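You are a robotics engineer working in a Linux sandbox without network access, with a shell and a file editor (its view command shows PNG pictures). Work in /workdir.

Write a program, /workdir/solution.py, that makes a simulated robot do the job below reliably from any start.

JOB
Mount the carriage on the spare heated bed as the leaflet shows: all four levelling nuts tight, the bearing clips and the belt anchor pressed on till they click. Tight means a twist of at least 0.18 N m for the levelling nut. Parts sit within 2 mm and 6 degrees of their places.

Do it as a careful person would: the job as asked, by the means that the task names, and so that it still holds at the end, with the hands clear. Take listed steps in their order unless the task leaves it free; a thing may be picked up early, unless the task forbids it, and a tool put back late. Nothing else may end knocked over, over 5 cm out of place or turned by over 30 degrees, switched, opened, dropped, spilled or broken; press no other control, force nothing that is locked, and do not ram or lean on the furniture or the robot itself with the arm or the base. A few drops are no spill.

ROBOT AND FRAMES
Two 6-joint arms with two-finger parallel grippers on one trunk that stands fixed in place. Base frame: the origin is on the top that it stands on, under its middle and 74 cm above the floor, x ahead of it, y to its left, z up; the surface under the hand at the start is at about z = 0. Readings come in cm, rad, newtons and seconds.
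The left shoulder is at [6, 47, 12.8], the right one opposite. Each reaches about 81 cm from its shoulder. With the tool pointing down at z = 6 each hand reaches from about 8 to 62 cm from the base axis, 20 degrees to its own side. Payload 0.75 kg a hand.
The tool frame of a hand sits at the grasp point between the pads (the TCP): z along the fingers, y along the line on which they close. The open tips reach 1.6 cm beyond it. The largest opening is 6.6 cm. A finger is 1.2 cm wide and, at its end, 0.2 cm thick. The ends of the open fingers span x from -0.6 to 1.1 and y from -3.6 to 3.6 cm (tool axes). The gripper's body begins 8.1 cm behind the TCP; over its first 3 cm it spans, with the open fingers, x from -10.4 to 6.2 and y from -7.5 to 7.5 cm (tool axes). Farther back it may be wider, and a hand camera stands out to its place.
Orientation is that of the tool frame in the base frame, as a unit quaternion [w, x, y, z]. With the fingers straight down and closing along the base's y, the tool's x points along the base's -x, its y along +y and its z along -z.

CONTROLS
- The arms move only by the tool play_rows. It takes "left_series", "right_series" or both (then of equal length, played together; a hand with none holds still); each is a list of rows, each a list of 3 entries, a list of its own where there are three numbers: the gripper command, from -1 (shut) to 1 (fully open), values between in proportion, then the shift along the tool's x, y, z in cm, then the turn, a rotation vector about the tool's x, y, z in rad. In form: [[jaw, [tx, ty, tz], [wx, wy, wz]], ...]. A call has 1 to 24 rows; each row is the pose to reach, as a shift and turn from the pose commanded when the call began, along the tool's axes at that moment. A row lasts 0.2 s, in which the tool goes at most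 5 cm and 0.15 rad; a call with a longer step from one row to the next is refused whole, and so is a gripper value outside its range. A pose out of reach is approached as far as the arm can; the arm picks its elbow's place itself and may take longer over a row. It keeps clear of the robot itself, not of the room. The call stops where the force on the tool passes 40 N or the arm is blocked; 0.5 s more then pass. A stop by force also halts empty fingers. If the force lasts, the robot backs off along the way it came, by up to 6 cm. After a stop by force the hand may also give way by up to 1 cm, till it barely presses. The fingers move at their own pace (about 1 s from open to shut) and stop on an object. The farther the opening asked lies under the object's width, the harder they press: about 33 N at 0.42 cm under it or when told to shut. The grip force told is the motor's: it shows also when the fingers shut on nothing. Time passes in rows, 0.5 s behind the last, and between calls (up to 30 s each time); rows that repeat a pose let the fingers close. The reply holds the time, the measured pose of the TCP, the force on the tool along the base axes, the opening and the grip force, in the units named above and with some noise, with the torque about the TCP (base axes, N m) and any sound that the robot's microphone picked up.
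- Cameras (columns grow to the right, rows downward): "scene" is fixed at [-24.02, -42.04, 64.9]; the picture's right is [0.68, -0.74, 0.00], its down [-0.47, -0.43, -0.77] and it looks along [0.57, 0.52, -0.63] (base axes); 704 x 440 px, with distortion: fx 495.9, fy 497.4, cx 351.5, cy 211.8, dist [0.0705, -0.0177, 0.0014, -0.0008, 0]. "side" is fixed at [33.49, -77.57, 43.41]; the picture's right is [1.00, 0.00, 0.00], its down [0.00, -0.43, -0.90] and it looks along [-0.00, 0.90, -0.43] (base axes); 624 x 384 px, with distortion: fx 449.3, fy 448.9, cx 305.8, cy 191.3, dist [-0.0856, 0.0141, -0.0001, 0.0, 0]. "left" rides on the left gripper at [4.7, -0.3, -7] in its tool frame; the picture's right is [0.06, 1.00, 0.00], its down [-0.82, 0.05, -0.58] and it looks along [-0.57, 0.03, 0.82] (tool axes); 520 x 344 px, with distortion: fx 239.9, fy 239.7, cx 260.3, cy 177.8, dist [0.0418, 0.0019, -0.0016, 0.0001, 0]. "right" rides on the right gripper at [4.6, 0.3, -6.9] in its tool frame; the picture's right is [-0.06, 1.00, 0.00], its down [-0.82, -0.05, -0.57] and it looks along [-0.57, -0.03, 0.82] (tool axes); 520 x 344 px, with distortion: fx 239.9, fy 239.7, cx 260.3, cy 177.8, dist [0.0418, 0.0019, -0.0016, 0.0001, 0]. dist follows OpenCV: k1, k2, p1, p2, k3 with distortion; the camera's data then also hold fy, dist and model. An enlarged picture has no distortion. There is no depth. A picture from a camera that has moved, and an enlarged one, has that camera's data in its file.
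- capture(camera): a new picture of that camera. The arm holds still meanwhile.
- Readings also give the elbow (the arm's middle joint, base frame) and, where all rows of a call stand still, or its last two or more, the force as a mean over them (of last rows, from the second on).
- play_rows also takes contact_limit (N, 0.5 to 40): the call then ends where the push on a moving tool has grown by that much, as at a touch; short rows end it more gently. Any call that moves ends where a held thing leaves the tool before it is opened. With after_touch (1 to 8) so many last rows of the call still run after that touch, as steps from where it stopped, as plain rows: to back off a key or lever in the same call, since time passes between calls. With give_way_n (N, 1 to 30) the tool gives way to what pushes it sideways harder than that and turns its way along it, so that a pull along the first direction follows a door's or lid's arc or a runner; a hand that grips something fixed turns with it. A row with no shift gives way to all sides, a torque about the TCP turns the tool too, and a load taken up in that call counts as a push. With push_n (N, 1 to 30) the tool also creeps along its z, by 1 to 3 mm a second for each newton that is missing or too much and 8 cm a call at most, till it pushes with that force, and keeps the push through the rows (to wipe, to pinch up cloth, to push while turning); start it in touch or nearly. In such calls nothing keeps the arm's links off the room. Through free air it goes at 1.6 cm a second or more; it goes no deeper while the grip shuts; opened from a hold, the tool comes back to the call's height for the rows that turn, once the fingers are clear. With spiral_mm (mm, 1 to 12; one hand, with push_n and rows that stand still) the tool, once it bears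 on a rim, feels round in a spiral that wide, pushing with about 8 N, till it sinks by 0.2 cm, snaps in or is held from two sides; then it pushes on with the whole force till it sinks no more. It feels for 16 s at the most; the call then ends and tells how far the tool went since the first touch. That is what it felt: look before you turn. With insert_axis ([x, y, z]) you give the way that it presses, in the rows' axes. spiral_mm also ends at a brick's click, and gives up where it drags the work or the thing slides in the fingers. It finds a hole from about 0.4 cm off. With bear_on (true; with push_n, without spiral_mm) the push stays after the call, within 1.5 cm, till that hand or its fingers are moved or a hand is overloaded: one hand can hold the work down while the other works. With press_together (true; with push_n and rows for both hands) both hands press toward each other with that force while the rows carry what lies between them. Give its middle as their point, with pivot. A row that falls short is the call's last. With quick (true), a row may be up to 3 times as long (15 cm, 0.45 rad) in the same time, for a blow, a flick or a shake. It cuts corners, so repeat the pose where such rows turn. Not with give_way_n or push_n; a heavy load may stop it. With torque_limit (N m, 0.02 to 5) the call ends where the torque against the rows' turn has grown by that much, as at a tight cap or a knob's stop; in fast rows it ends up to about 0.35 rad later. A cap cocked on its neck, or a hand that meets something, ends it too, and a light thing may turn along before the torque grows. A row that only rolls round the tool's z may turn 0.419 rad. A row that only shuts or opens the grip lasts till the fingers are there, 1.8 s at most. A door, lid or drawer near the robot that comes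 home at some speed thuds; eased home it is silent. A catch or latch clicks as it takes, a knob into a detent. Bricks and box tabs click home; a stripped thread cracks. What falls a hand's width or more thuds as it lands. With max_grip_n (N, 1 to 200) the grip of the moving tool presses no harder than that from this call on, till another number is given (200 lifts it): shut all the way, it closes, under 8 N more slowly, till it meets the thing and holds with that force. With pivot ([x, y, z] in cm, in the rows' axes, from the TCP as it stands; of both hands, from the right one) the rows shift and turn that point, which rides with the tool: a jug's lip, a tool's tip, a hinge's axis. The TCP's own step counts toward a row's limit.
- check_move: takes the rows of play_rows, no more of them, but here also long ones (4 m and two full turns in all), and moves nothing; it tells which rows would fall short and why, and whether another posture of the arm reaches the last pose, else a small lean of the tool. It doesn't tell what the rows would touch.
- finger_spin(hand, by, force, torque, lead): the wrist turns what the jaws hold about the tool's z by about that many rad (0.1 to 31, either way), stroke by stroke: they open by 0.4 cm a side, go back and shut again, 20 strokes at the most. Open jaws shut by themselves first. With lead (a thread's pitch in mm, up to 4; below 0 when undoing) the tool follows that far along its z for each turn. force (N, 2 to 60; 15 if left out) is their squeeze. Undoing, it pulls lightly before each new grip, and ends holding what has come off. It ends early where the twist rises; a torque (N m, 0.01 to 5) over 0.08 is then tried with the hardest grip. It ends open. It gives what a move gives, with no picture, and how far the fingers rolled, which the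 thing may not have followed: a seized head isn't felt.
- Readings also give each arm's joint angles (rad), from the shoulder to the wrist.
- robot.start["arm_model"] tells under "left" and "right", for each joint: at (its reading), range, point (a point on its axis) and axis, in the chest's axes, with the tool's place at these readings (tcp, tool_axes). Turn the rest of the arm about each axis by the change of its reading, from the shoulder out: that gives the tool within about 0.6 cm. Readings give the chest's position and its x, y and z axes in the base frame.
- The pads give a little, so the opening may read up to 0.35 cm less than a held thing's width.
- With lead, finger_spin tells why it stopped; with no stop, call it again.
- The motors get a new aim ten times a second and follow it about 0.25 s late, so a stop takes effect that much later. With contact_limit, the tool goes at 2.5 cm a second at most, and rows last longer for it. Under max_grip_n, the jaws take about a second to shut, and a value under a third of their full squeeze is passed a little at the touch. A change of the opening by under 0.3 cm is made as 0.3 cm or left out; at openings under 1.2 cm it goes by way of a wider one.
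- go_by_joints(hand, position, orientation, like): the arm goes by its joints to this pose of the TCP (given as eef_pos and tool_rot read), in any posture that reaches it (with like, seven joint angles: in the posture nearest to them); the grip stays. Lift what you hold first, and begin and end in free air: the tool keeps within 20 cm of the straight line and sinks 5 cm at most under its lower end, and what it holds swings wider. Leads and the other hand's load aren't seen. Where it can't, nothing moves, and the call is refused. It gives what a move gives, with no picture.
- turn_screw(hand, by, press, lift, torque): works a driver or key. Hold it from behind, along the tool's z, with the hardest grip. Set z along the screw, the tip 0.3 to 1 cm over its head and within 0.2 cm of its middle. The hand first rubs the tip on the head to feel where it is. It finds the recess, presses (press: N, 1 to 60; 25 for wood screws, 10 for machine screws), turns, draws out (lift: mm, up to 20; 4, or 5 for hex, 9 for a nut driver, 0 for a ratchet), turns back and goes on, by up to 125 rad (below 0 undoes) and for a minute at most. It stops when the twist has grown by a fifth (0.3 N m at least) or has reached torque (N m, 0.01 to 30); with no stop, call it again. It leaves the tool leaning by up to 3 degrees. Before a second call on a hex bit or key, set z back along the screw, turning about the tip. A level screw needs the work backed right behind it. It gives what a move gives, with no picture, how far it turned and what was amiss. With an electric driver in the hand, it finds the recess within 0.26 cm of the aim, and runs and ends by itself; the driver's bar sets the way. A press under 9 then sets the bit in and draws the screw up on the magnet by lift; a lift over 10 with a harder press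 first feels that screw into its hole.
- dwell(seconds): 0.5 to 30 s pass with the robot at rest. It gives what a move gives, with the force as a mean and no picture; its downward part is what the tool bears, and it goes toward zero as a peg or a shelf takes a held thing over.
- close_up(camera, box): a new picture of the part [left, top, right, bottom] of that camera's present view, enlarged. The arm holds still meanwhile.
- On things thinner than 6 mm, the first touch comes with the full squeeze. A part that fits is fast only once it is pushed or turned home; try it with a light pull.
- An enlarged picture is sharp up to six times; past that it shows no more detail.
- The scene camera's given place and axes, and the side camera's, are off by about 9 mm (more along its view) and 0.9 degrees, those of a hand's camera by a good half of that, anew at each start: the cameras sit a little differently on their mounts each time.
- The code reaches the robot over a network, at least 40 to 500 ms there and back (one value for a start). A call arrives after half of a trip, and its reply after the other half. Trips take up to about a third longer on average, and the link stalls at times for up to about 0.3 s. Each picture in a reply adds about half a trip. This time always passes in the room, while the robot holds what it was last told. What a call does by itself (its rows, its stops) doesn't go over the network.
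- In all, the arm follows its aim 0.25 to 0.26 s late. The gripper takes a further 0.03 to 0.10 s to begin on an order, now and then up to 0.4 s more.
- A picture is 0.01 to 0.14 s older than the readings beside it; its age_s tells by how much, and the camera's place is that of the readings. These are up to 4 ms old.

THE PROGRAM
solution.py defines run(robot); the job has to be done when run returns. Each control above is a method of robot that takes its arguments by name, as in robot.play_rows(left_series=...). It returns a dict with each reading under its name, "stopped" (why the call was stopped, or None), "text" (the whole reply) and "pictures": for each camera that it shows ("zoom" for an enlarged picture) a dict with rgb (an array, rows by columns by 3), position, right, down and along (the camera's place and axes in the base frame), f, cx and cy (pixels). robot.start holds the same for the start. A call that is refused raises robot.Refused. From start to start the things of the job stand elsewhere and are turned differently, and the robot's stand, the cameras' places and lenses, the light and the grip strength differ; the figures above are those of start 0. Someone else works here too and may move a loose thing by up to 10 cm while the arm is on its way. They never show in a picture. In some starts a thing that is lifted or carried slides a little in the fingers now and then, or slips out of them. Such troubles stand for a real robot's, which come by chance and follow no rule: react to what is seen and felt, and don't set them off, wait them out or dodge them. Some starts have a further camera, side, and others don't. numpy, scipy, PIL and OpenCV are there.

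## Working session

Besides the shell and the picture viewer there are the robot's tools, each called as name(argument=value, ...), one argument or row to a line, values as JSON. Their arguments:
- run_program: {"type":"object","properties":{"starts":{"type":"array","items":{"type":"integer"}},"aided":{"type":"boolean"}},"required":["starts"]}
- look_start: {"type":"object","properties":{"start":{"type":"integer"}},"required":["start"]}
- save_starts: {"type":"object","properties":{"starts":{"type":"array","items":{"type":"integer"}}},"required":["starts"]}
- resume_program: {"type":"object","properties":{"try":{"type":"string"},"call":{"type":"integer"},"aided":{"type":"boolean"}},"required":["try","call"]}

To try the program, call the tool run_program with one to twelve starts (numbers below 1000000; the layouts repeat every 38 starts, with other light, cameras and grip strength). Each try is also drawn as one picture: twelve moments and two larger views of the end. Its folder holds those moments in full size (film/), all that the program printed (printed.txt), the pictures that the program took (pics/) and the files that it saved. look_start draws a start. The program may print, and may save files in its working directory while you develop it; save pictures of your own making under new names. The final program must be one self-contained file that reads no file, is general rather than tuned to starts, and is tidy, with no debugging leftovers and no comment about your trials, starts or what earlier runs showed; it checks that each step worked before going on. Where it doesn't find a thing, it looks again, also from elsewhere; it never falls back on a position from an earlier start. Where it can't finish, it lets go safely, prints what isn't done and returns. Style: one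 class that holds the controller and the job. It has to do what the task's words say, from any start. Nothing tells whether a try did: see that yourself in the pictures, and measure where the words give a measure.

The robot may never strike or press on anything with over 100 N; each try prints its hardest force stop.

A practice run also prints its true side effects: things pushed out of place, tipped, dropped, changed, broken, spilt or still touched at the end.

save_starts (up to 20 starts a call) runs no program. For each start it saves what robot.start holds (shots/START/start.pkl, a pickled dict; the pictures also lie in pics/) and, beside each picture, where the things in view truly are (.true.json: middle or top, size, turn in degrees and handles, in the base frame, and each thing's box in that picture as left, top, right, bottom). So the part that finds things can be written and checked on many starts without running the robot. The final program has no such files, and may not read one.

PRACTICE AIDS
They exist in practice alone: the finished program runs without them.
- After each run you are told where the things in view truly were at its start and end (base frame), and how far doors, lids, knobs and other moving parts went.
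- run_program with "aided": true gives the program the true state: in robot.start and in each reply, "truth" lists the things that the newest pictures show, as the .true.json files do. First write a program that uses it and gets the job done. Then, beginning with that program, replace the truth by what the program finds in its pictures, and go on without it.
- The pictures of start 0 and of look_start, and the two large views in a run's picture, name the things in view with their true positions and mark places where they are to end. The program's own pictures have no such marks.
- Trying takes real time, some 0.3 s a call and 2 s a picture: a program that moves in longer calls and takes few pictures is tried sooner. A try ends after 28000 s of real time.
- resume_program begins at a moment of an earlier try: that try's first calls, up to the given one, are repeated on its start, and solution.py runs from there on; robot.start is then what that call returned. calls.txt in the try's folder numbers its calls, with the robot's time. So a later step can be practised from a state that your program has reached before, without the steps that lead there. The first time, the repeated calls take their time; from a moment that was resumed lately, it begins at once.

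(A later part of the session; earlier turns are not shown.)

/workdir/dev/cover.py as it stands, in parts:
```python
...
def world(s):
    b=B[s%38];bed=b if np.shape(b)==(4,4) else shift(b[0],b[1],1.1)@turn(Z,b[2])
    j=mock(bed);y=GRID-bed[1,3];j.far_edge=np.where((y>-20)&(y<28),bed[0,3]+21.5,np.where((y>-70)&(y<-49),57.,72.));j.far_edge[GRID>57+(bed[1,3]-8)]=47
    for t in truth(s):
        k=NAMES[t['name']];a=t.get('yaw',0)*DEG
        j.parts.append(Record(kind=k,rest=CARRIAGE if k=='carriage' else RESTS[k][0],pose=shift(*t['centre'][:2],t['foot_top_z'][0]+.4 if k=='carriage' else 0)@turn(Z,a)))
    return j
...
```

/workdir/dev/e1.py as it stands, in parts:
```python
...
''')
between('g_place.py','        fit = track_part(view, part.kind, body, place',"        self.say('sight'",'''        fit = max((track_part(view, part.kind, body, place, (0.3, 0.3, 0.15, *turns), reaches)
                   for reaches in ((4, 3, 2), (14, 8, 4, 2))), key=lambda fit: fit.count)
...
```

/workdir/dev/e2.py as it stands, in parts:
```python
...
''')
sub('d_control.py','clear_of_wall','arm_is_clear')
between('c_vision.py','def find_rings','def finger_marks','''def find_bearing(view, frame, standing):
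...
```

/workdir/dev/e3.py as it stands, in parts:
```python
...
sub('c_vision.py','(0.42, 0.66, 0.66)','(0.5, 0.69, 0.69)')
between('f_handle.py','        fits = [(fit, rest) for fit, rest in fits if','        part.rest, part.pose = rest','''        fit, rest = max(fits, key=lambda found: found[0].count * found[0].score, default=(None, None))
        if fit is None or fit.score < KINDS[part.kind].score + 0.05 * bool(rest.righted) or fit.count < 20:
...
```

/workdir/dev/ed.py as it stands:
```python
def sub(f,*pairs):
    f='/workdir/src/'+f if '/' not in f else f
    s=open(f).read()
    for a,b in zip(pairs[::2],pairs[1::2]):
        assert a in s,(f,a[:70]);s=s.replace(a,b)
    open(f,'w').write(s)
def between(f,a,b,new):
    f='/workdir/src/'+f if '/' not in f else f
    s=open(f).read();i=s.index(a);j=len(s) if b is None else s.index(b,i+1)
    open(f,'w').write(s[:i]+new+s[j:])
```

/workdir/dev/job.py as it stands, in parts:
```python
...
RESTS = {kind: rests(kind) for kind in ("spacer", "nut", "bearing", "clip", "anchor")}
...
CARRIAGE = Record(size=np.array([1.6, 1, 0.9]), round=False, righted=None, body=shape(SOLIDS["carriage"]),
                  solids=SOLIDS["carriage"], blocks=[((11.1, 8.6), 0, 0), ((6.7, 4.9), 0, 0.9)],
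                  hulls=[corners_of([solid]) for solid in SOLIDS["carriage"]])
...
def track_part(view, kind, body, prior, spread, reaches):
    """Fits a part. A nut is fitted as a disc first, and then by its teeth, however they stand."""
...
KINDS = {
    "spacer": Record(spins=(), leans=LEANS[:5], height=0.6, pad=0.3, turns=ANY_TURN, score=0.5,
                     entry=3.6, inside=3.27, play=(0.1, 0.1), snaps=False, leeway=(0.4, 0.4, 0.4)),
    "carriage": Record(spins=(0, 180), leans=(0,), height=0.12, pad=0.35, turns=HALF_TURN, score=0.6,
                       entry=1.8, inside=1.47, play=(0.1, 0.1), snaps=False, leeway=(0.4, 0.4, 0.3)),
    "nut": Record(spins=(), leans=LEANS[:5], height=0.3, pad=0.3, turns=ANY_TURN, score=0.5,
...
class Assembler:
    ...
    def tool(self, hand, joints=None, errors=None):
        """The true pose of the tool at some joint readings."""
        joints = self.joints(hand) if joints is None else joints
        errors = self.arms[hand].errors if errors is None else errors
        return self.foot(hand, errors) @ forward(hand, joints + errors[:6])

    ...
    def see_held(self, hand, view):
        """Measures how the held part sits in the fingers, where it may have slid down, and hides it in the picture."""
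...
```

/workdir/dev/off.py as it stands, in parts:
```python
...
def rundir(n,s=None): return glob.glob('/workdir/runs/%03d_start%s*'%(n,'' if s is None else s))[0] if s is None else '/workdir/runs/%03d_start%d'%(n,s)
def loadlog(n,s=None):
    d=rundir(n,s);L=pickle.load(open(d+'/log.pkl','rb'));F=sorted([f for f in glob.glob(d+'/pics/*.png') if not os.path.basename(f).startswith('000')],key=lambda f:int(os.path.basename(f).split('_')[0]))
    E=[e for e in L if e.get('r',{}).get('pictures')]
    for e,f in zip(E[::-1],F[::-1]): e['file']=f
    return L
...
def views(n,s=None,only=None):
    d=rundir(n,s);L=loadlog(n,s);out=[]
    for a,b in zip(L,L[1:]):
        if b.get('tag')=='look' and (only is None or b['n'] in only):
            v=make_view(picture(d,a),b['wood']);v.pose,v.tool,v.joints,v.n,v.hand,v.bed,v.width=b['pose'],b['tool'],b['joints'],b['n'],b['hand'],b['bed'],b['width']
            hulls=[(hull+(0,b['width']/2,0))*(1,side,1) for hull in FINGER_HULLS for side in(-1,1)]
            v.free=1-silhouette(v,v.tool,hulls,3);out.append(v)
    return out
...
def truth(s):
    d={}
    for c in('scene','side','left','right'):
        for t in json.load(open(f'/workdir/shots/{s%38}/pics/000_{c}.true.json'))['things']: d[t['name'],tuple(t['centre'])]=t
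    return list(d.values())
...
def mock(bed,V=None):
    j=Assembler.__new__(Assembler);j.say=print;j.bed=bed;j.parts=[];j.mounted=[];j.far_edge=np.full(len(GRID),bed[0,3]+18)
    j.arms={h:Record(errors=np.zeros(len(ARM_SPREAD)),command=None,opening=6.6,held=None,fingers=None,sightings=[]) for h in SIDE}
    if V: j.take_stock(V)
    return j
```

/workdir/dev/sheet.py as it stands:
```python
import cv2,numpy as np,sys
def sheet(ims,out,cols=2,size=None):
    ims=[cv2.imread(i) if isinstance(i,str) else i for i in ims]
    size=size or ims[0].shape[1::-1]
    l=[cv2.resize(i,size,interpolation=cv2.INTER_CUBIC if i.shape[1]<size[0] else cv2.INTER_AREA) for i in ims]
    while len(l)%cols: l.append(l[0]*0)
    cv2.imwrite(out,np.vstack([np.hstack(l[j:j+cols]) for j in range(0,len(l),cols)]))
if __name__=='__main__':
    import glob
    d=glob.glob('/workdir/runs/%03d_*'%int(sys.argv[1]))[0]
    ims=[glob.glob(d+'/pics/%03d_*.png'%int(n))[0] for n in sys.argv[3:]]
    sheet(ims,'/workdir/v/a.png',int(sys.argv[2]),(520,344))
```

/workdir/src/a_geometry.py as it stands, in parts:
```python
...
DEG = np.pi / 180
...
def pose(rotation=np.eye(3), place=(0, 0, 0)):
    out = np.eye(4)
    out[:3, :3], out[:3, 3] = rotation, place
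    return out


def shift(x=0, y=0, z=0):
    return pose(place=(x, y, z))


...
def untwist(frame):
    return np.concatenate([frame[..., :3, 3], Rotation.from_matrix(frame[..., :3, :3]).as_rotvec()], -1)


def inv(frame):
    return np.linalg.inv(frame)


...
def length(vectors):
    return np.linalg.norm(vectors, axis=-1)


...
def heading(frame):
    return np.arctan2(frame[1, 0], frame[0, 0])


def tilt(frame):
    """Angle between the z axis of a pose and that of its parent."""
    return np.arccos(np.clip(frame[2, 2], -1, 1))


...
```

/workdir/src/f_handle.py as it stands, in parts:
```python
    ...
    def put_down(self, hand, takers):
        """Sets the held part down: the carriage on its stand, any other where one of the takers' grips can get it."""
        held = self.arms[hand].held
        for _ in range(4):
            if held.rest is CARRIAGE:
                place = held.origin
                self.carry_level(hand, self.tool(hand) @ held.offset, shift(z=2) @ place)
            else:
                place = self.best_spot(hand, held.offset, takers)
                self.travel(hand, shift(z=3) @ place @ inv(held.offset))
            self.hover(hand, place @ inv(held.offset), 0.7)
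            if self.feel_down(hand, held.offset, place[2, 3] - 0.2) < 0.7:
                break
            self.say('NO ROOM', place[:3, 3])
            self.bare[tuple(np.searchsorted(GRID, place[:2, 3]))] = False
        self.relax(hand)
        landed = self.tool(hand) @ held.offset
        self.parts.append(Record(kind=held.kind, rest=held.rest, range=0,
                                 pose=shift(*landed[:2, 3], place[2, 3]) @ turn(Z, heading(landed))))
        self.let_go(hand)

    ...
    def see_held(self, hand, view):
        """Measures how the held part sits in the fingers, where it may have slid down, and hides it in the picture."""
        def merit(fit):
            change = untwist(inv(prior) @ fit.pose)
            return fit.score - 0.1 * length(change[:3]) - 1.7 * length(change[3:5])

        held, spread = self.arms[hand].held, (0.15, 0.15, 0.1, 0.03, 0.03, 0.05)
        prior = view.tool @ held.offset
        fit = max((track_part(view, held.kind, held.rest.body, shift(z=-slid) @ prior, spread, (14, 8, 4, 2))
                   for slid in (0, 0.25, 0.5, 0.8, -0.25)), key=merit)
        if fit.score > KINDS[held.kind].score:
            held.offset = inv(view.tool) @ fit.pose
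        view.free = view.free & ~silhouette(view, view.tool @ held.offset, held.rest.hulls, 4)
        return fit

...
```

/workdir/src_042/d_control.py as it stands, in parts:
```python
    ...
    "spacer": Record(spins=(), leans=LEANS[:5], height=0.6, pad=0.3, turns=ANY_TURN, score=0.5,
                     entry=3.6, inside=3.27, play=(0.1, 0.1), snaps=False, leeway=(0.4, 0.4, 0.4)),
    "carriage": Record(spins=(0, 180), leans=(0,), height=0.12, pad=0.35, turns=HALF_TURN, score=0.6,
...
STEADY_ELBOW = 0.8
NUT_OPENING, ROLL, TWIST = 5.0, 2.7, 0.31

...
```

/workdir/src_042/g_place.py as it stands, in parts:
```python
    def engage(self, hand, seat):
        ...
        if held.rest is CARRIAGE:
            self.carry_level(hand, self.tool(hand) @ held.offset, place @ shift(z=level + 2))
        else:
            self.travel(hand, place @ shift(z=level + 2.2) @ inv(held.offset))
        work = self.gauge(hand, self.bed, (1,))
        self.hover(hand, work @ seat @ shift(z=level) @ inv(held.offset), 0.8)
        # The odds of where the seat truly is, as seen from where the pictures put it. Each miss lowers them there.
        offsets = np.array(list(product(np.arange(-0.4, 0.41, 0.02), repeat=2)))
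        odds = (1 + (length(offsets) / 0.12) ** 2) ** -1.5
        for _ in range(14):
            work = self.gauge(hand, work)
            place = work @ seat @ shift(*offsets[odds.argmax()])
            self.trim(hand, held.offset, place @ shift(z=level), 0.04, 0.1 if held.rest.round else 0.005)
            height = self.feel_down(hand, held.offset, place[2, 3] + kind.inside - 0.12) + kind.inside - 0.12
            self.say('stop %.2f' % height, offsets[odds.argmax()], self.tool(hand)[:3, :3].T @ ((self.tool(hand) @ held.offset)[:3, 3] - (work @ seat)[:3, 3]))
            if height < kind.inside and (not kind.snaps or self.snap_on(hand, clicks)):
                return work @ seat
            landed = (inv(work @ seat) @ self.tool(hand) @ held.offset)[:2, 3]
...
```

```bash
cd /workdir/dev; cat > sh2.py <<'E'
from off import *
import re,time
n=int(sys.argv[1]);T={}
for s in map(int,sys.argv[2:]):
    L=loadlog(n,s);seq=[]
    for line in open(rundir(n,s)+'/dev.txt'):
        m=re.match(r'\[(\d+) \d+s\] (picked (\w+)|gauge (\S+) .*?\] \[(.*?)\] \[(.*?)\])',line)
        if m and m[3]: seq.append((m[3],[]))
        elif m: seq[-1][1].append((int(m[1]),float(m[4]),np.array(m[5].split(),float),np.array(m[6].split(),float)))
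    V={v.n:v for v in views(n,s,{g[0] for k,G in seq for g in G[:9]})}
    j=mock(np.eye(4))
    for kind,G in seq:
        if not G: continue
        rest=CARRIAGE if kind=='carriage' else RESTS[kind][0];v=V[G[0][0]]
        F=[e for e in L if e.get('tag')=='fit' and e['view']==v.n]
        held=Record(kind=kind,rest=rest,offset=inv(v.tool)@F[0]['pose']);j.arms[v.hand].held=held
        for c,sc,o,t in G[:9]:
            t0=time.process_time();f=j.see_held(v.hand,V[c]);T.setdefault(kind,[]).append(time.process_time()-t0)
            if length(held.offset[:3,3]-o)>.1 or length(held.offset[2,:2]*57-t)>1.5 and not rest.__dict__.get('round'): print(s,c,kind,'old',sc,o,t,'new %.2f'%f.score,held.offset[:3,3],held.offset[2,:2]*57)
print({k:(len(v),round(np.mean(v),2)) for k,v in T.items()})
E
(python sh2.py 42 49 53 54 55 57 58 > /tmp/a.txt &  python sh2.py 42 59 61 62 63 94 89 > /tmp/b.txt; wait); cat /tmp/a.txt /tmp/b.txt
```

```text
49 93 spacer old 0.41 [0.44 0.   2.29] [4.68 8.73] new 0.77 [ 0.33 -0.    2.75] [5.14 8.63]
49 96 spacer old 0.42 [0.44 0.   2.29] [4.68 8.73] new 0.69 [ 0.42 -0.01  2.56] [5.06 8.28]
49 97 spacer old 0.44 [0.44 0.   2.29] [4.68 8.73] new 0.46 [ 0.42 -0.01  2.56] [5.06 8.28]
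49 132 spacer old 0.61 [ 0.47 -0.02  2.35] [0.29 1.24] new 0.68 [ 0.37 -0.01  2.6 ] [0.32 0.72]
49 135 spacer old 0.62 [ 0.45 -0.01  2.38] [0.52 1.66] new 0.71 [ 0.36 -0.01  2.61] [0.42 0.59]
49 136 spacer old 0.48 [ 0.45 -0.01  2.38] [0.52 1.66] new 0.62 [ 0.37 -0.02  2.61] [ 1.13 -0.48]
49 145 spacer old 0.71 [0.45 0.01 2.39] [-0.36  1.43] new 0.70 [0.38 0.01 2.61] [ 0.06 -0.58]
49 146 spacer old 0.72 [0.42 0.04 2.45] [-0.52  0.94] new 0.79 [0.38 0.04 2.59] [-0.67 -1.09]
49 185 spacer old 0.45 [ 0.46 -0.01  2.33] [ 0.03 -1.6 ] new 0.58 [0.37 0.02 2.57] [0.63 0.64]
49 214 spacer old 0.39 [0.5  0.   2.21] [ 0.06 -0.29] new 0.71 [ 0.36 -0.01  2.71] [ 0.5  -0.41]
49 217 spacer old 0.44 [0.5  0.   2.21] [ 0.06 -0.29] new 0.71 [ 0.37 -0.01  2.71] [ 0.57 -0.93]
49 218 spacer old 0.36 [0.5  0.   2.21] [ 0.06 -0.29] new 0.71 [ 0.38 -0.02  2.71] [ 1.69 -2.18]
49 228 spacer old 0.41 [0.5  0.   2.21] [ 0.06 -0.29] new 0.74 [ 0.29 -0.02  2.93] [ 1.79 -2.82]
49 229 spacer old 0.33 [0.5  0.   2.21] [ 0.06 -0.29] new 0.68 [ 0.4  -0.03  2.69] [ 2.08 -2.56]
49 788 bearing old 0.87 [0.21 0.01 2.31] [0.53 0.18] new 0.89 [0.15 0.01 2.48] [0.44 0.27]
49 791 bearing old 0.86 [0.22 0.01 2.32] [0.55 0.26] new 0.88 [0.14 0.01 2.24] [0.39 0.34]
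49 803 bearing old 0.9 [0.19 0.02 2.31] [0.63 0.52] new 0.93 [0.29 0.02 2.14] [0.74 0.44]
49 1234 clip old 0.85 [0.16 0.01 2.42] [ 0.25 -0.32] new 0.90 [0.21 0.01 2.29] [ 0.38 -1.18]
49 1246 clip old 0.94 [0.16 0.01 2.39] [ 0.37 -0.89] new 0.96 [0.22 0.   2.28] [ 0.52 -1.11]
49 1307 clip old 0.85 [0.25 0.01 2.35] [0.27 0.14] new 0.94 [0.3  0.01 2.22] [ 0.19 -0.68]
49 1325 clip old 0.96 [0.25 0.02 2.32] [ 0.59 -0.4 ] new 0.98 [0.31 0.03 2.2 ] [ 0.18 -0.49]
49 1475 anchor old 0.84 [0.06 0.01 2.39] [-1.63  0.78] new 0.91 [0.1  0.01 2.29] [-1.15  1.07]
53 90 spacer old 0.15 [0.37 0.   2.29] [8.65 4.8 ] new 0.84 [ 0.6  -0.03  2.78] [8.7  5.48]
53 93 spacer old 0.12 [0.37 0.   2.29] [8.65 4.8 ] new 0.76 [ 0.62 -0.02  2.76] [8.88 5.6 ]
53 94 spacer old 0.11 [0.37 0.   2.29] [8.65 4.8 ] new 0.55 [0.65 0.   2.69] [9.46 6.03]
53 107 spacer old 0.15 [0.37 0.   2.29] [8.65 4.8 ] new 0.72 [ 0.65 -0.05  2.72] [9.08 6.3 ]
53 108 spacer old 0.12 [0.37 0.   2.29] [8.65 4.8 ] new 0.57 [ 0.65 -0.1   2.68] [8.26 8.11]
53 124 spacer old 0.1 [0.37 0.   2.29] [8.65 4.8 ] new 0.80 [ 0.66 -0.1   2.7 ] [8.38 8.11]
53 125 spacer old 0.1 [0.37 0.   2.29] [8.65 4.8 ] new 0.56 [ 0.69 -0.11  2.6 ] [8.14 8.69]
53 143 spacer old 0.17 [0.37 0.   2.29] [8.65 4.8 ] new 0.79 [ 0.71 -0.12  2.61] [8.44 8.71]
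53 144 spacer old 0.1 [0.37 0.   2.29] [8.65 4.8 ] new 0.57 [ 0.65 -0.1   2.74] [9.33 8.92]
53 334 spacer old 0.72 [0.21 0.03 2.29] [-1.13 -0.34] new 0.78 [0.17 0.04 2.43] [-0.48 -2.16]
53 337 spacer old 0.74 [0.21 0.04 2.3 ] [-1.19 -0.72] new 0.80 [0.19 0.05 2.42] [-0.08 -2.74]
54 92 spacer old 0.74 [0.4  0.08 2.37] [9.17 2.59] new 0.82 [0.33 0.09 2.54] [9.86 2.76]
54 95 spacer old 0.77 [0.39 0.08 2.39] [9.29 2.63] new 0.78 [0.35 0.09 2.5 ] [10.33  2.91]
54 131 spacer old 0.41 [0.24 0.   2.14] [0.07 0.18] new 0.70 [0.09 0.01 2.91] [-0.02 -0.23]
54 134 spacer old 0.41 [0.24 0.   2.14] [0.07 0.18] new 0.72 [0.21 0.   2.7 ] [-0.02 -0.42]
54 135 spacer old 0.29 [0.24 0.   2.14] [0.07 0.18] new 0.55 [0.21 0.02 2.72] [ 0.43 -1.73]
54 168 spacer old 0.62 [0.14 0.   2.28] [0.49 0.14] new 0.67 [0.09 0.02 2.37] [-0.24 -0.19]
54 206 spacer old 0.74 [ 0.16 -0.02  2.43] [ 7.63 -7.56] new 0.91 [ 0.03 -0.02  2.68] [ 8.99 -8.87]
54 210 spacer old 0.69 [0.16 0.01 2.49] [ 9.8  -9.94] new 0.70 [0.08 0.03 2.62] [  9.23 -10.28]
55 95 spacer old 0.5 [0.38 0.   2.35] [4.89 8.94] new 0.61 [0.25 0.01 2.59] [4.48 8.74]
55 98 spacer old 0.46 [0.38 0.   2.35] [4.89 8.94] new 0.53 [ 0.24 -0.01  2.61] [4.65 8.57]
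55 99 spacer old 0.39 [0.38 0.   2.35] [4.89 8.94] new 0.44 [ 0.24 -0.01  2.61] [4.65 8.57]
55 134 spacer old 0.83 [ 0.24 -0.    2.43] [  9.46 -16.68] new 0.87 [0.19 0.01 2.59] [  8.94 -16.49]
55 137 spacer old 0.79 [ 0.25 -0.    2.43] [  9.39 -16.62] new 0.80 [0.19 0.01 2.56] [  8.99 -16.71]
55 234 spacer old 0.72 [0.26 0.02 2.2 ] [ 0.65 -0.3 ] new 0.83 [0.18 0.03 2.4 ] [ 1.81 -2.09]
55 237 spacer old 0.72 [0.26 0.02 2.23] [ 0.9  -0.66] new 0.85 [0.2  0.02 2.39] [ 2.35 -2.59]
55 238 spacer old 0.58 [0.23 0.03 2.28] [ 1.61 -2.28] new 0.57 [0.19 0.   2.4 ] [ 3.25 -2.92]
55 1054 clip old 0.66 [0.4  0.02 2.42] [0.45 3.17] new 0.67 [0.32 0.   2.68] [-0.16 -0.15]
55 1055 clip old 0.59 [0.4  0.02 2.42] [0.45 3.17] new 0.65 [0.3  0.02 2.69] [-0.06  0.06]
55 1064 clip old 0.61 [0.39 0.02 2.42] [0.52 3.56] new 0.70 [0.3  0.01 2.74] [-0.4  -0.36]
55 1065 clip old 0.61 [0.3  0.01 2.47] [1.08 5.13] new 0.73 [0.29 0.01 2.68] [0.04 0.11]
55 1225 clip old 0.48 [0.23 0.01 2.53] [0.32 0.13] new 0.68 [0.35 0.02 2.26] [0.35 3.28]
57 128 spacer old 0.6 [ 0.44 -0.03  2.34] [0.65 0.38] new 0.67 [0.35 0.   2.55] [ 1.39 -0.74]
57 131 spacer old 0.63 [ 0.43 -0.    2.36] [0.75 0.26] new 0.73 [0.38 0.01 2.53] [ 1.68 -1.82]
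57 132 spacer old 0.5 [ 0.43 -0.    2.36] [0.75 0.26] new 0.52 [ 0.39 -0.01  2.5 ] [ 2.6  -2.19]
57 993 bearing old 0.91 [ 0.42 -0.01  2.43] [10.93 -0.02] new 0.94 [ 0.35 -0.01  2.56] [11.06  0.17]
57 1078 bearing old 0.86 [0.4  0.   2.34] [-0.1  -0.55] new 0.83 [0.4  0.01 2.2 ] [-0.09 -0.66]
57 1229 clip old 0.61 [0.17 0.01 2.14] [1.47 5.22] new 0.68 [0.17 0.   2.31] [0.8  0.56]
57 1240 clip old 0.65 [ 0.17 -0.01  2.14] [1.5  5.55] new 0.70 [ 0.18 -0.01  2.32] [0.94 0.66]
57 1241 clip old 0.6 [0.15 0.01 2.14] [1.34 5.51] new 0.66 [0.17 0.01 2.32] [0.55 0.73]
57 1405 clip old 0.56 [0.28 0.01 2.27] [-0.3  -0.31] new 0.74 [0.39 0.04 1.97] [0.22 2.55]
58 94 spacer old 0.71 [0.29 0.02 2.35] [2.94 9.03] new 0.79 [0.19 0.01 2.54] [2.94 9.57]
58 97 spacer old 0.77 [0.27 0.02 2.39] [2.98 8.86] new 0.82 [0.2  0.01 2.53] [2.81 9.87]
58 98 spacer old 0.56 [0.28 0.05 2.36] [3.2 9.5] new 0.54 [0.22 0.02 2.45] [2.55 9.38]
58 228 spacer old 0.88 [0.3  0.01 2.44] [0.28 0.1 ] new 0.93 [0.2  0.   2.62] [0.53 0.09]
58 231 spacer old 0.93 [ 0.28 -0.    2.47] [0.48 0.05] new 0.95 [ 0.21 -0.    2.59] [ 0.27 -0.06]
58 297 spacer old 0.72 [-0.23 -0.    2.27] [-0.28  0.73] new 0.84 [-0.54  0.    2.71] [ 0.1  -0.74]
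58 298 spacer old 0.57 [-0.24  0.    2.33] [ 0.5  -3.11] new 0.65 [-0.71  0.03  2.89] [ 0.1  -0.16]
58 306 spacer old 0.95 [-0.24  0.02  2.38] [ 0.38 -3.62] new 0.73 [-0.69  0.03  2.85] [-0.29  0.51]
58 346 carriage old 0.64 [0.36 0.02 1.75] [-0.36 -0.4 ] new 0.71 [0.34 0.01 1.83] [-0.56 -2.11]
58 1530 clip old 0.72 [0.39 0.   2.41] [ 0.12 -0.15] new 0.75 [ 0.34 -0.    2.5 ] [-0.08 -0.02]
58 1623 anchor old 0.83 [0.36 0.02 2.5 ] [1.07 0.44] new 0.86 [0.4  0.02 2.4 ] [0.81 0.  ]
{'spacer': (97, np.float64(0.06)), 'carriage': (12, np.float64(0.18)), 'nut': (92, np.float64(2.73)), 'bearing': (96, np.float64(0.06)), 'clip': (144, np.float64(0.08)), 'anchor': (18, np.float64(0.09))}
59 140 spacer old 0.74 [ 0.51 -0.05  2.39] [  5.84 -18.41] new 0.84 [ 0.42 -0.03  2.56] [  5.87 -18.65]
59 148 spacer old 0.77 [ 0.55 -0.07  2.39] [  8.28 -20.98] new 0.86 [ 0.47 -0.06  2.54] [  8.   -21.39]
59 245 spacer old 0.75 [ 0.33 -0.02  2.34] [0.65 0.65] new 0.98 [ 0.23 -0.02  2.58] [ 1.95 -2.31]
59 248 spacer old 0.75 [ 0.3  -0.02  2.39] [1.04 0.48] new 0.95 [ 0.24 -0.02  2.59] [ 2.35 -2.91]
59 868 bearing old 0.88 [ 0.53 -0.    2.4 ] [0.41 0.05] new 0.82 [0.37 0.01 2.33] [0.13 0.45]
59 869 bearing old 0.65 [0.51 0.02 2.39] [0.44 0.17] new 0.92 [0.32 0.02 2.3 ] [0.03 0.19]
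59 879 bearing old 0.79 [0.49 0.   2.4 ] [0.4  0.23] new 0.89 [0.34 0.01 2.31] [0.07 0.32]
59 913 bearing old 0.87 [0.31 0.01 2.19] [0.35 0.53] new 0.95 [0.39 0.01 2.05] [0.51 0.31]
59 1118 clip old 0.67 [ 0.35 -0.01  2.31] [-0.15 -0.43] new 0.69 [ 0.31 -0.    2.4 ] [-0.01 -0.74]
61 99 spacer old 0.69 [ 0.43 -0.03  2.4 ] [5.2  9.35] new 0.73 [ 0.33 -0.02  2.58] [5.54 9.37]
61 100 spacer old 0.45 [ 0.43 -0.03  2.4 ] [5.2  9.35] new 0.40 [ 0.33 -0.02  2.58] [5.54 9.37]
61 112 spacer old 0.69 [ 0.41 -0.03  2.43] [5.13 9.77] new 0.74 [ 0.33 -0.03  2.57] [5.59 9.7 ]
61 113 spacer old 0.45 [ 0.41 -0.03  2.43] [5.13 9.77] new 0.45 [ 0.33 -0.03  2.57] [5.59 9.7 ]
61 149 spacer old 0.48 [0.4  0.   2.22] [ 0.15 -0.02] new 0.59 [0.3  0.03 2.5 ] [0.11 0.24]
61 152 spacer old 0.49 [0.4  0.   2.22] [ 0.15 -0.02] new 0.70 [0.23 0.02 2.67] [ 0.63 -0.92]
61 153 spacer old 0.44 [0.4  0.   2.22] [ 0.15 -0.02] new 0.48 [0.23 0.02 2.67] [ 0.63 -0.92]
61 261 spacer old 0.59 [ 0.43 -0.02  2.3 ] [0.21 0.3 ] new 0.73 [0.32 0.   2.51] [ 0.58 -0.38]
61 264 spacer old 0.64 [ 0.41 -0.03  2.34] [0.32 0.28] new 0.74 [0.34 0.   2.51] [ 0.76 -1.19]
61 265 spacer old 0.54 [ 0.39 -0.02  2.41] [ 1.38 -2.23] new 0.53 [0.23 0.02 2.64] [ 0.5  -1.46]
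61 993 bearing old 0.88 [0.17 0.02 2.36] [0.22 0.23] new 0.90 [0.16 0.02 2.25] [0.25 0.31]
61 1260 clip old 0.39 [0.09 0.01 2.33] [0.29 0.03] new 0.64 [0.23 0.05 2.03] [ 0.05 -4.11]
61 1261 clip old 0.62 [0.11 0.02 2.26] [-0.1  -0.63] new 0.63 [0.09 0.03 2.08] [-0.46 -6.91]
61 1270 clip old 0.6 [0.11 0.   2.26] [-0.18 -0.89] new 0.60 [0.09 0.03 2.08] [-0.46 -6.91]
61 1271 clip old 0.64 [0.1  0.02 2.27] [-0.47 -0.75] new 0.57 [0.09 0.03 2.08] [-0.46 -6.91]
61 1280 clip old 0.63 [0.12 0.   2.26] [-0.4  -0.79] new 0.70 [0.16 0.03 2.03] [-0.45 -6.21]
61 1281 clip old 0.64 [0.11 0.02 2.26] [-0.6  -0.55] new 0.63 [0.09 0.02 2.08] [-1.21 -6.98]
61 1293 clip old 0.61 [ 0.11 -0.    2.25] [-0.41 -0.99] new 0.72 [0.19 0.02 1.97] [-1.16 -6.37]
61 1294 clip old 0.62 [0.11 0.02 2.25] [-0.32 -0.76] new 0.61 [0.12 0.03 2.05] [-1.33 -6.46]
62 136 spacer old 0.35 [0.34 0.   2.29] [-0.45 -0.04] new 0.52 [ 0.3  -0.03  2.53] [ 0.14 -0.  ]
62 139 spacer old 0.41 [0.34 0.   2.29] [-0.45 -0.04] new 0.58 [ 0.3  -0.03  2.54] [0.41 0.18]
62 140 spacer old 0.38 [0.34 0.   2.29] [-0.45 -0.04] new 0.51 [ 0.23 -0.03  2.66] [ 2.6 -0.6]
62 235 spacer old 0.66 [ 0.1 -0.   2.2] [ 0.28 -0.09] new 0.75 [-0.17  0.03  2.61] [ 0.81 -1.49]
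62 238 spacer old 0.66 [ 0.09 -0.01  2.21] [ 0.36 -0.29] new 0.80 [-0.01  0.    2.4 ] [ 0.91 -1.85]
62 239 spacer old 0.63 [0.09 0.02 2.25] [ 0.84 -2.68] new 0.67 [0.01 0.01 2.37] [ 1.61 -2.99]
62 1063 bearing old 0.91 [0.48 0.   2.36] [-1.06 -0.25] new 0.96 [0.47 0.01 2.18] [-1.03 -0.79]
62 1066 bearing old 0.89 [0.48 0.01 2.36] [-1.03 -0.39] new 0.93 [0.46 0.03 2.25] [-1.04 -1.4 ]
62 1067 bearing old 0.87 [ 0.49 -0.    2.33] [-1.18  0.12] new 0.87 [0.48 0.04 2.26] [-1.13 -1.44]
62 1123 bearing old 0.96 [ 0.29 -0.01  2.13] [0.36 0.15] new 0.92 [ 0.35 -0.    1.96] [0.47 0.03]
62 1190 clip old 0.72 [ 0.48 -0.01  2.65] [0.57 0.2 ] new 0.75 [0.52 0.   2.56] [0.65 0.14]
62 1274 clip old 0.94 [0.28 0.   2.36] [-0.71  1.17] new 0.94 [0.22 0.   2.45] [-0.4   1.35]
62 1501 clip old 0.73 [ 0.42 -0.02  2.33] [ 0.01 -0.25] new 0.76 [ 0.38 -0.02  2.43] [-0.01 -1.01]
62 1548 anchor old 0.87 [0.53 0.02 2.49] [-1.88  0.13] new 0.89 [0.57 0.02 2.39] [-1.58 -0.02]
62 1549 anchor old 0.71 [0.52 0.03 2.45] [-0.12  0.88] new 0.83 [0.53 0.01 2.46] [-1.77 -0.01]
63 94 spacer old 0.76 [ 0.34 -0.01  2.34] [9.47 4.84] new 0.76 [0.26 0.   2.49] [10.08  5.06]
63 97 spacer old 0.75 [ 0.34 -0.    2.34] [9.77 5.09] new 0.75 [0.3  0.   2.43] [10.59  5.22]
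63 132 spacer old 0.34 [0.28 0.   2.2 ] [ 6.82 -6.93] new 0.70 [ 0.23 -0.02  2.69] [ 7.28 -6.78]
63 135 spacer old 0.36 [0.28 0.   2.2 ] [ 6.82 -6.93] new 0.74 [ 0.23 -0.01  2.68] [ 7.38 -7.05]
63 136 spacer old 0.3 [0.28 0.   2.2 ] [ 6.82 -6.93] new 0.51 [0.14 0.01 2.84] [ 8.69 -8.76]
63 148 spacer old 0.4 [0.28 0.   2.2 ] [ 6.82 -6.93] new 0.78 [ 0.22 -0.01  2.78] [ 9.08 -9.11]
63 149 spacer old 0.32 [0.28 0.   2.2 ] [ 6.82 -6.93] new 0.53 [ 0.22 -0.01  2.75] [10.24 -9.49]
63 186 spacer old 0.83 [ 0.42 -0.02  2.34] [-0.88  0.18] new 0.88 [ 0.34 -0.02  2.48] [-1.07  0.1 ]
63 254 spacer old 0.57 [0.12 0.02 2.19] [-0.33 -2.03] new 0.60 [0.05 0.03 2.34] [-0.39 -3.19]
63 264 spacer old 0.76 [0.11 0.01 2.23] [-0.58 -2.06] new 0.84 [0.07 0.02 2.36] [-0.6  -3.45]
63 1008 bearing old 0.85 [ 0.38 -0.01  2.38] [-0.14 -0.5 ] new 0.87 [ 0.33 -0.01  2.25] [-0.2  -0.45]
63 1151 bearing old 0.92 [0.23 0.   2.37] [0.04 0.1 ] new 0.92 [0.18 0.01 2.47] [0.01 0.32]
63 1205 clip old 0.5 [0.26 0.01 2.27] [0.33 0.31] new 0.62 [0.38 0.05 1.99] [0.6 3.3]
63 1206 clip old 0.62 [0.26 0.01 2.28] [0.14 0.39] new 0.59 [0.38 0.05 1.99] [0.6 3.3]
63 1475 clip old 0.66 [ 0.08 -0.01  2.31] [0.09 0.58] new 0.75 [ 0.04 -0.01  2.42] [-0.23 -0.15]
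94 94 spacer old 0.68 [0.35 0.   2.32] [6.81 6.94] new 0.76 [ 0.26 -0.01  2.51] [7.2  7.05]
94 97 spacer old 0.67 [ 0.33 -0.    2.37] [6.78 7.03] new 0.71 [ 0.27 -0.01  2.49] [7.43 7.06]
94 130 spacer old 0.6 [ 0.16 -0.01  2.16] [-0.13  0.62] new 0.67 [ 0.09 -0.    2.33] [ 0.48 -0.45]
94 133 spacer old 0.65 [ 0.16 -0.01  2.16] [-0.04  0.48] new 0.70 [ 0.11 -0.01  2.3 ] [ 0.73 -1.04]
94 134 spacer old 0.36 [ 0.16 -0.01  2.16] [-0.04  0.48] new 0.42 [ 0.11 -0.01  2.3 ] [ 0.73 -1.04]
94 231 spacer old 0.67 [ 0.21 -0.    2.3 ] [ 0.4  -0.22] new 0.89 [0.13 0.   2.53] [ 1.26 -2.98]
94 234 spacer old 0.67 [0.21 0.   2.32] [ 0.27 -0.39] new 0.89 [ 0.14 -0.    2.53] [ 1.64 -3.89]
94 1021 bearing old 0.89 [ 0.43 -0.    2.3 ] [10.01 -0.15] new 0.91 [ 0.41 -0.01  2.16] [10.   -0.02]
94 1441 anchor old 0.76 [0.25 0.03 2.39] [0.73 1.  ] new 0.85 [0.26 0.02 2.31] [ 0.25 -0.75]
89 173 spacer old 0.71 [0.27 0.01 2.2 ] [ 0.36 -0.12] new 0.89 [0.19 0.01 2.43] [1.15 0.17]
89 176 spacer old 0.77 [0.29 0.   2.23] [1.27 0.43] new 0.85 [ 0.2  -0.01  2.43] [1.52 0.59]
89 233 spacer old 0.74 [ 0.58 -0.    2.45] [ 15.59 -14.64] new 0.81 [ 0.49 -0.01  2.64] [ 15.99 -15.09]
89 236 spacer old 0.76 [ 0.58 -0.01  2.47] [ 16.39 -14.98] new 0.78 [ 0.5  -0.02  2.63] [ 16.13 -14.99]
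89 237 spacer old 0.56 [ 0.59 -0.07  2.43] [ 17.8  -13.71] new 0.53 [ 0.48 -0.01  2.6 ] [ 16.04 -14.38]
89 248 spacer old 0.77 [ 0.61 -0.08  2.44] [ 18.23 -13.37] new 0.77 [ 0.4  -0.01  2.78] [ 15.94 -14.56]
89 249 spacer old 0.6 [ 0.64 -0.08  2.36] [ 18.39 -13.22] new 0.57 [ 0.37 -0.01  2.76] [ 15.26 -14.02]
89 257 spacer old 0.75 [ 0.63 -0.09  2.4 ] [ 18.48 -13.21] new 0.75 [ 0.39 -0.    2.76] [ 15.34 -14.36]
89 258 spacer old 0.6 [ 0.64 -0.09  2.35] [ 18.42 -13.26] new 0.57 [0.38 0.01 2.74] [ 14.85 -14.65]
89 349 nut old 0.88 [ 0.46 -0.    2.07] [6.33 6.91] new 0.89 [ 0.51 -0.01  1.98] [6.82 7.65]
89 1436 clip old 0.81 [0.38 0.02 2.36] [1.27 0.37] new 0.86 [0.42 0.04 2.24] [1.4  0.15]
{'spacer': (92, np.float64(0.06)), 'carriage': (12, np.float64(0.19)), 'nut': (80, np.float64(2.82)), 'bearing': (98, np.float64(0.06)), 'clip': (150, np.float64(0.08)), 'anchor': (18, np.float64(0.09))}
```

```bash
cd /workdir/dev; cat > sh3.py <<'E'
from off import *
import re,time
def collect(n,starts):
  out=[]
  for s in starts:
    L=loadlog(n,s);seq=[]
    for line in open(rundir(n,s)+'/dev.txt'):
        m=re.match(r'\[(\d+) \d+s\] (picked (\w+) \[(.*?)\] \[(.*?)\]|gauge (\S+) .*?\] \[(.*?)\] \[(.*?)\]|stop (\S+))',line)
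        if m and m[3]: seq.append(Record(kind=m[3],G=[],pick=np.array(m[5].split(),float),s=s,origin=np.array(m[4].split(),float)))
        elif m and m[6]: seq[-1].G.append(Record(c=int(m[1]),score=float(m[6]),o=np.array(m[7].split(),float),stop=None))
        elif m: seq[-1].G[-1].stop=float(m[9])
    V={v.n:v for v in views(n,s,{g.c for q in seq for g in q.G[:9]})}
    for q in seq:
        if not q.G or q.kind in('nut','carriage'): continue
        q.G=q.G[:9];v=V[q.G[0].c];F=[e for e in L if e.get('tag')=='fit' and e['view']==v.n]
        q.offset=inv(v.tool)@F[0]['pose'];q.offset[:3,3]=q.pick*(1,0,1)
        for g in q.G: g.v=V[g.c];g.v.image=g.v.image.astype(np.uint8)
        out.append(q)
  return out
if not os.path.exists('/tmp/held.pkl'): pickle.dump(collect(42,[49,53,54,55,57,58,59,61,62,63,94,89]),open('/tmp/held.pkl','wb'))
Q=pickle.load(open('/tmp/held.pkl','rb'))
def old(v,kind,body,prior): return track_part(v,kind,body,prior,(0.15,0.15,0.1,0.03,0.03,0.05),(14,8,4,2))
def make(tight,slides,reach,wide,kr=1.7,ks=.1):
  def f(v,kind,body,prior):
    def merit(fit):
        ch=untwist(inv(prior)@fit.pose);return fit.score-ks*length(ch[:3])-kr*length(ch[3:5])
    fits=[track_part(v,kind,body,shift(z=-d)@prior,(0.15,0.15,0.1,tight,tight,0.05),reach) for d in slides]
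    return max(fits+([old(v,kind,body,prior)] if wide else []),key=merit)
  return f
def ev(name,f,verbose=False):
    S={}
    for q in Q:
        off=q.offset.copy();rest=RESTS[q.kind][0];d=S.setdefault(q.kind,Record(sc=[],tilt=[],stops=[]))
        for g in q.G:
            v=Record(**vars(g.v));v.image=v.image.astype(np.float32)
            fit=f(v,q.kind,rest.body,v.tool@off)
            if fit.score>KINDS[q.kind].score: off=inv(v.tool)@fit.pose
            if g.stop is not None:
                d.sc.append(fit.score);d.tilt.append(tilt(inv(q.offset)@off)/DEG);d.stops.append(g.stop-(off[2,3]-g.o[2]))
    print(name)
    for k,d in S.items():
        print('  %-8s score %.3f low %d/%d tilt>2: %d'%(k,np.mean(d.sc),sum(np.array(d.sc)<KINDS[k].score),len(d.sc),sum(np.array(d.tilt)>2)),end=' ')
        st=np.array(d.stops)
        if k=='spacer': print('stops',np.sort(st[st>3.3]).round(1))
        elif k=='clip': print('stops',np.histogram(st,np.arange(0,1.15,.05))[0])
        else: print()
if __name__=='__main__':
  for a in sys.argv[1:]: ev(a,eval(a))
E
python sh3.py old; (python sh3.py "make(.01,(0,.25,.5,.8),(6,3,2),True)" "make(.004,(0,.25,.5,.8),(6,3,2),True,3)" > /tmp/a.txt & python sh3.py "make(.004,(0,.25,.5,.8),(8,4,2),False)" "make(.004,(0,.2,.4,.6,.8),(6,3,2),False,0,.2)" > /tmp/b.txt; wait); cat /tmp/a.txt /tmp/b.txt
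```

```text
old
  spacer   score 0.550 low 24/70 tilt>2: 23 stops [3.3 3.4 3.4 3.4 3.5 3.5 3.5 3.5 3.5 3.6 3.6 3.6 3.6 3.6 3.6 3.6 3.6 3.7 3.9 4.  4.  4.  4. ]
  bearing  score 0.917 low 0/72 tilt>2: 0 
  clip     score 0.794 low 1/122 tilt>2: 4 stops [ 0  0 12 15 15  1  0  2  6 24 24  5  0  1  2  8  5  1  0  1  0  0]
  anchor   score 0.735 low 0/12 tilt>2: 0 
make(.01,(0,.25,.5,.8),(6,3,2),True)
  spacer   score 0.591 low 16/70 tilt>2: 15 stops [3.3 3.3 3.4 3.4 3.4 3.4 3.4 3.4 3.4 3.5 3.5 3.5 3.5 3.5 3.5 3.5 3.5 3.6 3.6 3.6 3.6]
  bearing  score 0.922 low 0/72 tilt>2: 0 
  clip     score 0.802 low 0/122 tilt>2: 0 stops [ 0  0 11 18 14  1  0  1  6 27 24  4  0  1  0  8  6  1  0  0  0  0]
  anchor   score 0.762 low 0/12 tilt>2: 0 
make(.004,(0,.25,.5,.8),(6,3,2),True,3)
  spacer   score 0.570 low 22/70 tilt>2: 11 stops [3.3 3.3 3.4 3.4 3.4 3.4 3.4 3.4 3.4 3.5 3.5 3.5 3.5 3.5 3.5 3.5 3.5 3.6 3.6]
  bearing  score 0.922 low 0/72 tilt>2: 0 
  clip     score 0.802 low 0/122 tilt>2: 0 stops [ 0  0 12 18 14  0  0  2  7 26 24  3  0  1  0  9  5  1  0  0  0  0]
  anchor   score 0.756 low 0/12 tilt>2: 0 
make(.004,(0,.25,.5,.8),(8,4,2),False)
  spacer   score 0.522 low 31/70 tilt>2: 0 stops [3.3 3.3 3.4 3.4 3.4 3.4 3.4 3.4 3.5 3.5 3.5 3.5 3.5 3.5 3.5 3.5 3.5 3.5 3.6]
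  bearing  score 0.916 low 0/72 tilt>2: 0 
  clip     score 0.799 low 1/122 tilt>2: 0 stops [ 0  0 12 19 13  0  0  2  7 26 24  3  0  1  0  9  5  1  0  0  0  0]
  anchor   score 0.752 low 0/12 tilt>2: 0 
make(.004,(0,.2,.4,.6,.8),(6,3,2),False,0,.2)
  spacer   score 0.515 low 34/70 tilt>2: 0 stops [3.3 3.4 3.4 3.4 3.4 3.4 3.4 3.4 3.4 3.5 3.5 3.5 3.5 3.5 3.5 3.5 3.5 3.5 3.5 3.5 3.5 3.5 3.6]
  bearing  score 0.920 low 0/72 tilt>2: 0 
  clip     score 0.799 low 0/122 tilt>2: 0 stops [ 0  0 12 18 14  0  0  2  7 28 22  3  0  1  0  9  5  1  0  0  0  0]
  anchor   score 0.745 low 0/12 tilt>2: 0 
```

```bash
cd /workdir/dev; cat > st.py <<'E'
import re,glob,sys,numpy as np
np.set_printoptions(precision=2,suppress=True,linewidth=200)
D={}
for d in [x for n in sys.argv[1:] for x in glob.glob('/workdir/runs/%03d_start*'%int(n))]:
    kind=None;n=0
    for line in open(d+'/dev.txt'):
        m=re.search(r'picked (\w+) .* (left|right)',line)
        if m: kind=m[1];n=0
        m=re.search(r'stop (\S+) \[(.*?)\] \[(.*?)\]',line)
        if m: n+=1;D.setdefault(kind,[]).append((float(m[1]),*map(float,m[3].split()),n))
for k,lim,mid in(('clip',.3,.62),('anchor',.3,2),('bearing',.18,.6),('nut',1.07,2)):
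    a=np.array(D[k]);a=a[a[:,4]<6];ok=a[:,0]<lim;lug=~ok&(a[:,0]<mid);wall=a[:,0]>=mid
    print(k,'n',len(a),'first ok',ok[a[:,4]==1].mean().round(2),'ok mean',a[ok,1:3].mean(0),a[ok,1:3].std(0))
    b=np.arange(-.18,.19,.03);print('  bins',b[:-1]+.015)
    for ax in(1,2):
        print('  ax',ax,'ok',np.histogram(a[ok,ax],b)[0],'low miss',np.histogram(a[lug,ax],b)[0],'high miss',np.histogram(a[wall,ax],b)[0])
E
python st.py 40 42
```

```text
clip n 215 first ok 0.35 ok mean [-0.05 -0.02] [0.04 0.04]
  bins [-0.16 -0.14 -0.1  -0.07 -0.04 -0.01  0.01  0.04  0.07  0.11  0.14  0.16]
  ax 1 ok [ 0  1 11 23 17 18 10  2  0  0  0  0] low miss [ 1  2  3  3  4 10 28 19 19  3  4  3] high miss [2 1 1 2 1 3 3 1 6 2 1 2]
  ax 2 ok [ 0  0  0 10 25 21  9 12  5  0  0  0] low miss [ 0  0  0  1 12 32 29 24  6  0  0  0] high miss [2 4 2 1 0 0 2 1 2 1 9 3]
anchor n 25 first ok 0.91 ok mean [ 0.03 -0.02] [0.05 0.04]
  bins [-0.16 -0.14 -0.1  -0.07 -0.04 -0.01  0.01  0.04  0.07  0.11  0.14  0.16]
  ax 1 ok [0 0 0 2 1 1 5 8 3 0 2 0] low miss [0 0 1 0 1 0 1 0 0 0 0 0] high miss [0 0 0 0 0 0 0 0 0 0 0 0]
  ax 2 ok [0 0 0 2 6 6 5 2 1 0 0 0] low miss [0 0 0 0 0 1 0 1 1 0 0 0] high miss [0 0 0 0 0 0 0 0 0 0 0 0]
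bearing n 155 first ok 0.72 ok mean [0.01 0.01] [0.04 0.04]
  bins [-0.16 -0.14 -0.1  -0.07 -0.04 -0.01  0.01  0.04  0.07  0.11  0.14  0.16]
  ax 1 ok [ 0  0  0  2 10 23 28 23  7  4  1  1] low miss [ 1  1  1  6  6  6 11  9  7  0  1  0] high miss [0 0 0 0 0 0 1 0 0 0 0 0]
  ax 2 ok [ 0  0  0  1 18 24 15 28 13  0  0  0] low miss [ 0  3  8  5 10  3  5  3  6  3  2  1] high miss [0 0 0 0 1 0 0 0 0 0 0 0]
nut n 122 first ok 0.84 ok mean [-0.01 -0.02] [0.13 0.04]
  bins [-0.16 -0.14 -0.1  -0.07 -0.04 -0.01  0.01  0.04  0.07  0.11  0.14  0.16]
  ax 1 ok [ 2  7  6  7  7 11 15  5 14  7  0  2] low miss [1 0 0 0 1 0 0 1 0 0 0 1] high miss [0 0 0 0 0 0 0 0 0 0 0 0]
  ax 2 ok [ 0  1  3  9 25 25 21  9  3  0  0  0] low miss [0 1 1 1 4 4 6 2 3 1 1 0] high miss [0 0 0 0 0 0 0 0 0 0 0 0]
```

```bash
cd /workdir/dev; python - <<'E'
from ed import *
between('f_handle.py','''        held, spread = self.arms[hand].held, (0.15''','        if fit.score > KINDS[held.kind].score:','''        held = self.arms[hand].held
        prior = view.tool @ held.offset
        starts = [(0, 0.03, (14, 8, 4, 2))] + [(slid, 0.01, (6, 3, 2)) for slid in (0, 0.25, 0.5, 0.8)]
        fit = max((track_part(view, held.kind, held.rest.body, shift(z=-slid) @ prior, (0.15, 0.15, 0.1, tip, tip, 0.05), reaches)
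                   for slid, tip, reaches in starts), key=merit)
''')
sub('d_control.py','entry=3.6, inside=3.27,','entry=3.6, inside=3.1,',
'NUT_OPENING, ROLL','''# Its rounded edges make a held clip look so much farther from the camera's side of the hand than it is.
CLIP_BIAS = 0.06
NUT_OPENING, ROLL''')
sub('g_place.py','''        odds = (1 + (length(offsets) / 0.12) ** 2) ** -1.5
''','''        bias = CLIP_BIAS * (held.kind == "clip") * inv(held.offset)[:2, 0]
        odds = (1 + (length(offsets + bias) / 0.12) ** 2) ** -1.5
''')
E
cd ..; ./mk.sh full; cd dev; python cover.py 2>&1 | tail -38 | grep -v '\[\]$'
```

```text
1803 dev/job.py
10 [('bearing', 37.3, 21.6, 0.4)]
13 [('bearing', 46.7, -2.1, 0.52)]
22 [('spacer', 47.6, 5.2, -0.57), ('spacer', 20.2, 10.1, -0.24)]
25 [('spacer', 48.3, 5.5, 0.11)]
```

```bash
cd /workdir/dev; cat > c2.py <<'E'
from cover import *
for s,pl in((22,(47.6,5.2)),(22,(20.2,10.1)),(25,(48.3,5.5)),(10,(37.3,21.6))):
    j=world(s);print(s,'bed',j.bed[:2,3],[(p.kind,*p.pose[:2,3].round(1).tolist(),round(heading(p.pose)/DEG),p.pose[2,3]) for p in j.parts if length(p.pose[:2,3]-pl)<6])
    print([ (t['name'],t['centre']) for t in truth(s) if length(np.array(t['centre'][:2])-pl)<3])
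E
python c2.py; grep -h 'picked spacer\|ASTRAY\|missed' ../runs/*_start60/dev.txt ../runs/*_start98/dev.txt | cut -c1-130 | tail -14
```

```text
22 bed [35.1  8.5] [('spacer', 47.6, 5.2, -112, np.float64(0.0)), ('bearing', 50.7, 0.9, 152, np.float64(0.0))]
[('silicone spacer', [47.6, 5.2, 0.9])]
22 bed [35.1  8.5] [('spacer', 20.2, 10.1, 174, np.float64(0.0))]
[('silicone spacer', [20.2, 10.1, 0.9])]
25 bed [35.2  8.4] [('spacer', 48.3, 5.5, 93, np.float64(0.0)), ('clip', 53.5, 3.4, 31, np.float64(0.0))]
[('silicone spacer', [48.3, 5.5, 0.9])]
10 bed [34.7  8.3] [('bearing', 37.3, 21.6, 94, np.float64(0.0))]
[('linear bearing', [37.3, 21.6, 0.7])]
[84 174s] picked spacer [20.67 10.1   0.05] [0.42 0.1  2.41] 1.4
[123 228s] picked spacer [48.11  5.21 -0.  ] [ 0.42 -0.04  2.2 ] 1.22
[164 285s] picked spacer [ 54.21 -20.08   0.02] [0.21 0.02 2.29] 1.51
[203 334s] picked spacer [ 37.69 -31.95   0.02] [0.31 0.1  2.12] 1.4
[235 386s] picked spacer [20.13  1.99  0.04] [ 0.21 -0.07  2.15] 1.3
[84 166s] picked spacer [20.61 10.11  0.08] [ 0.45 -0.06  2.35] 1.27 right (-10, 0) [ 0.  0. -0.]
[131 226s] picked spacer [48.05  5.19 -0.01] [ 0.44 -0.12  2.33] 1.25 left (-10, 0) [0. 0. 0.]
[166 275s] picked spacer [ 54.18 -20.04   0.04] [ 0.35 -0.04  2.26] 1.31 right (0, 0) [0. 0. 0.]
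[198 315s] picked spacer [ 37.69 -31.91   0.  ] [ 0.37 -0.06  2.29] 1.23 right (0, 0) [0. 0. 0.]
[227 362s] picked spacer [20.05  1.91  0.04] [0.39 0.01 2.26] 1.3 left (0, 0) [0. 0. 0.]
```

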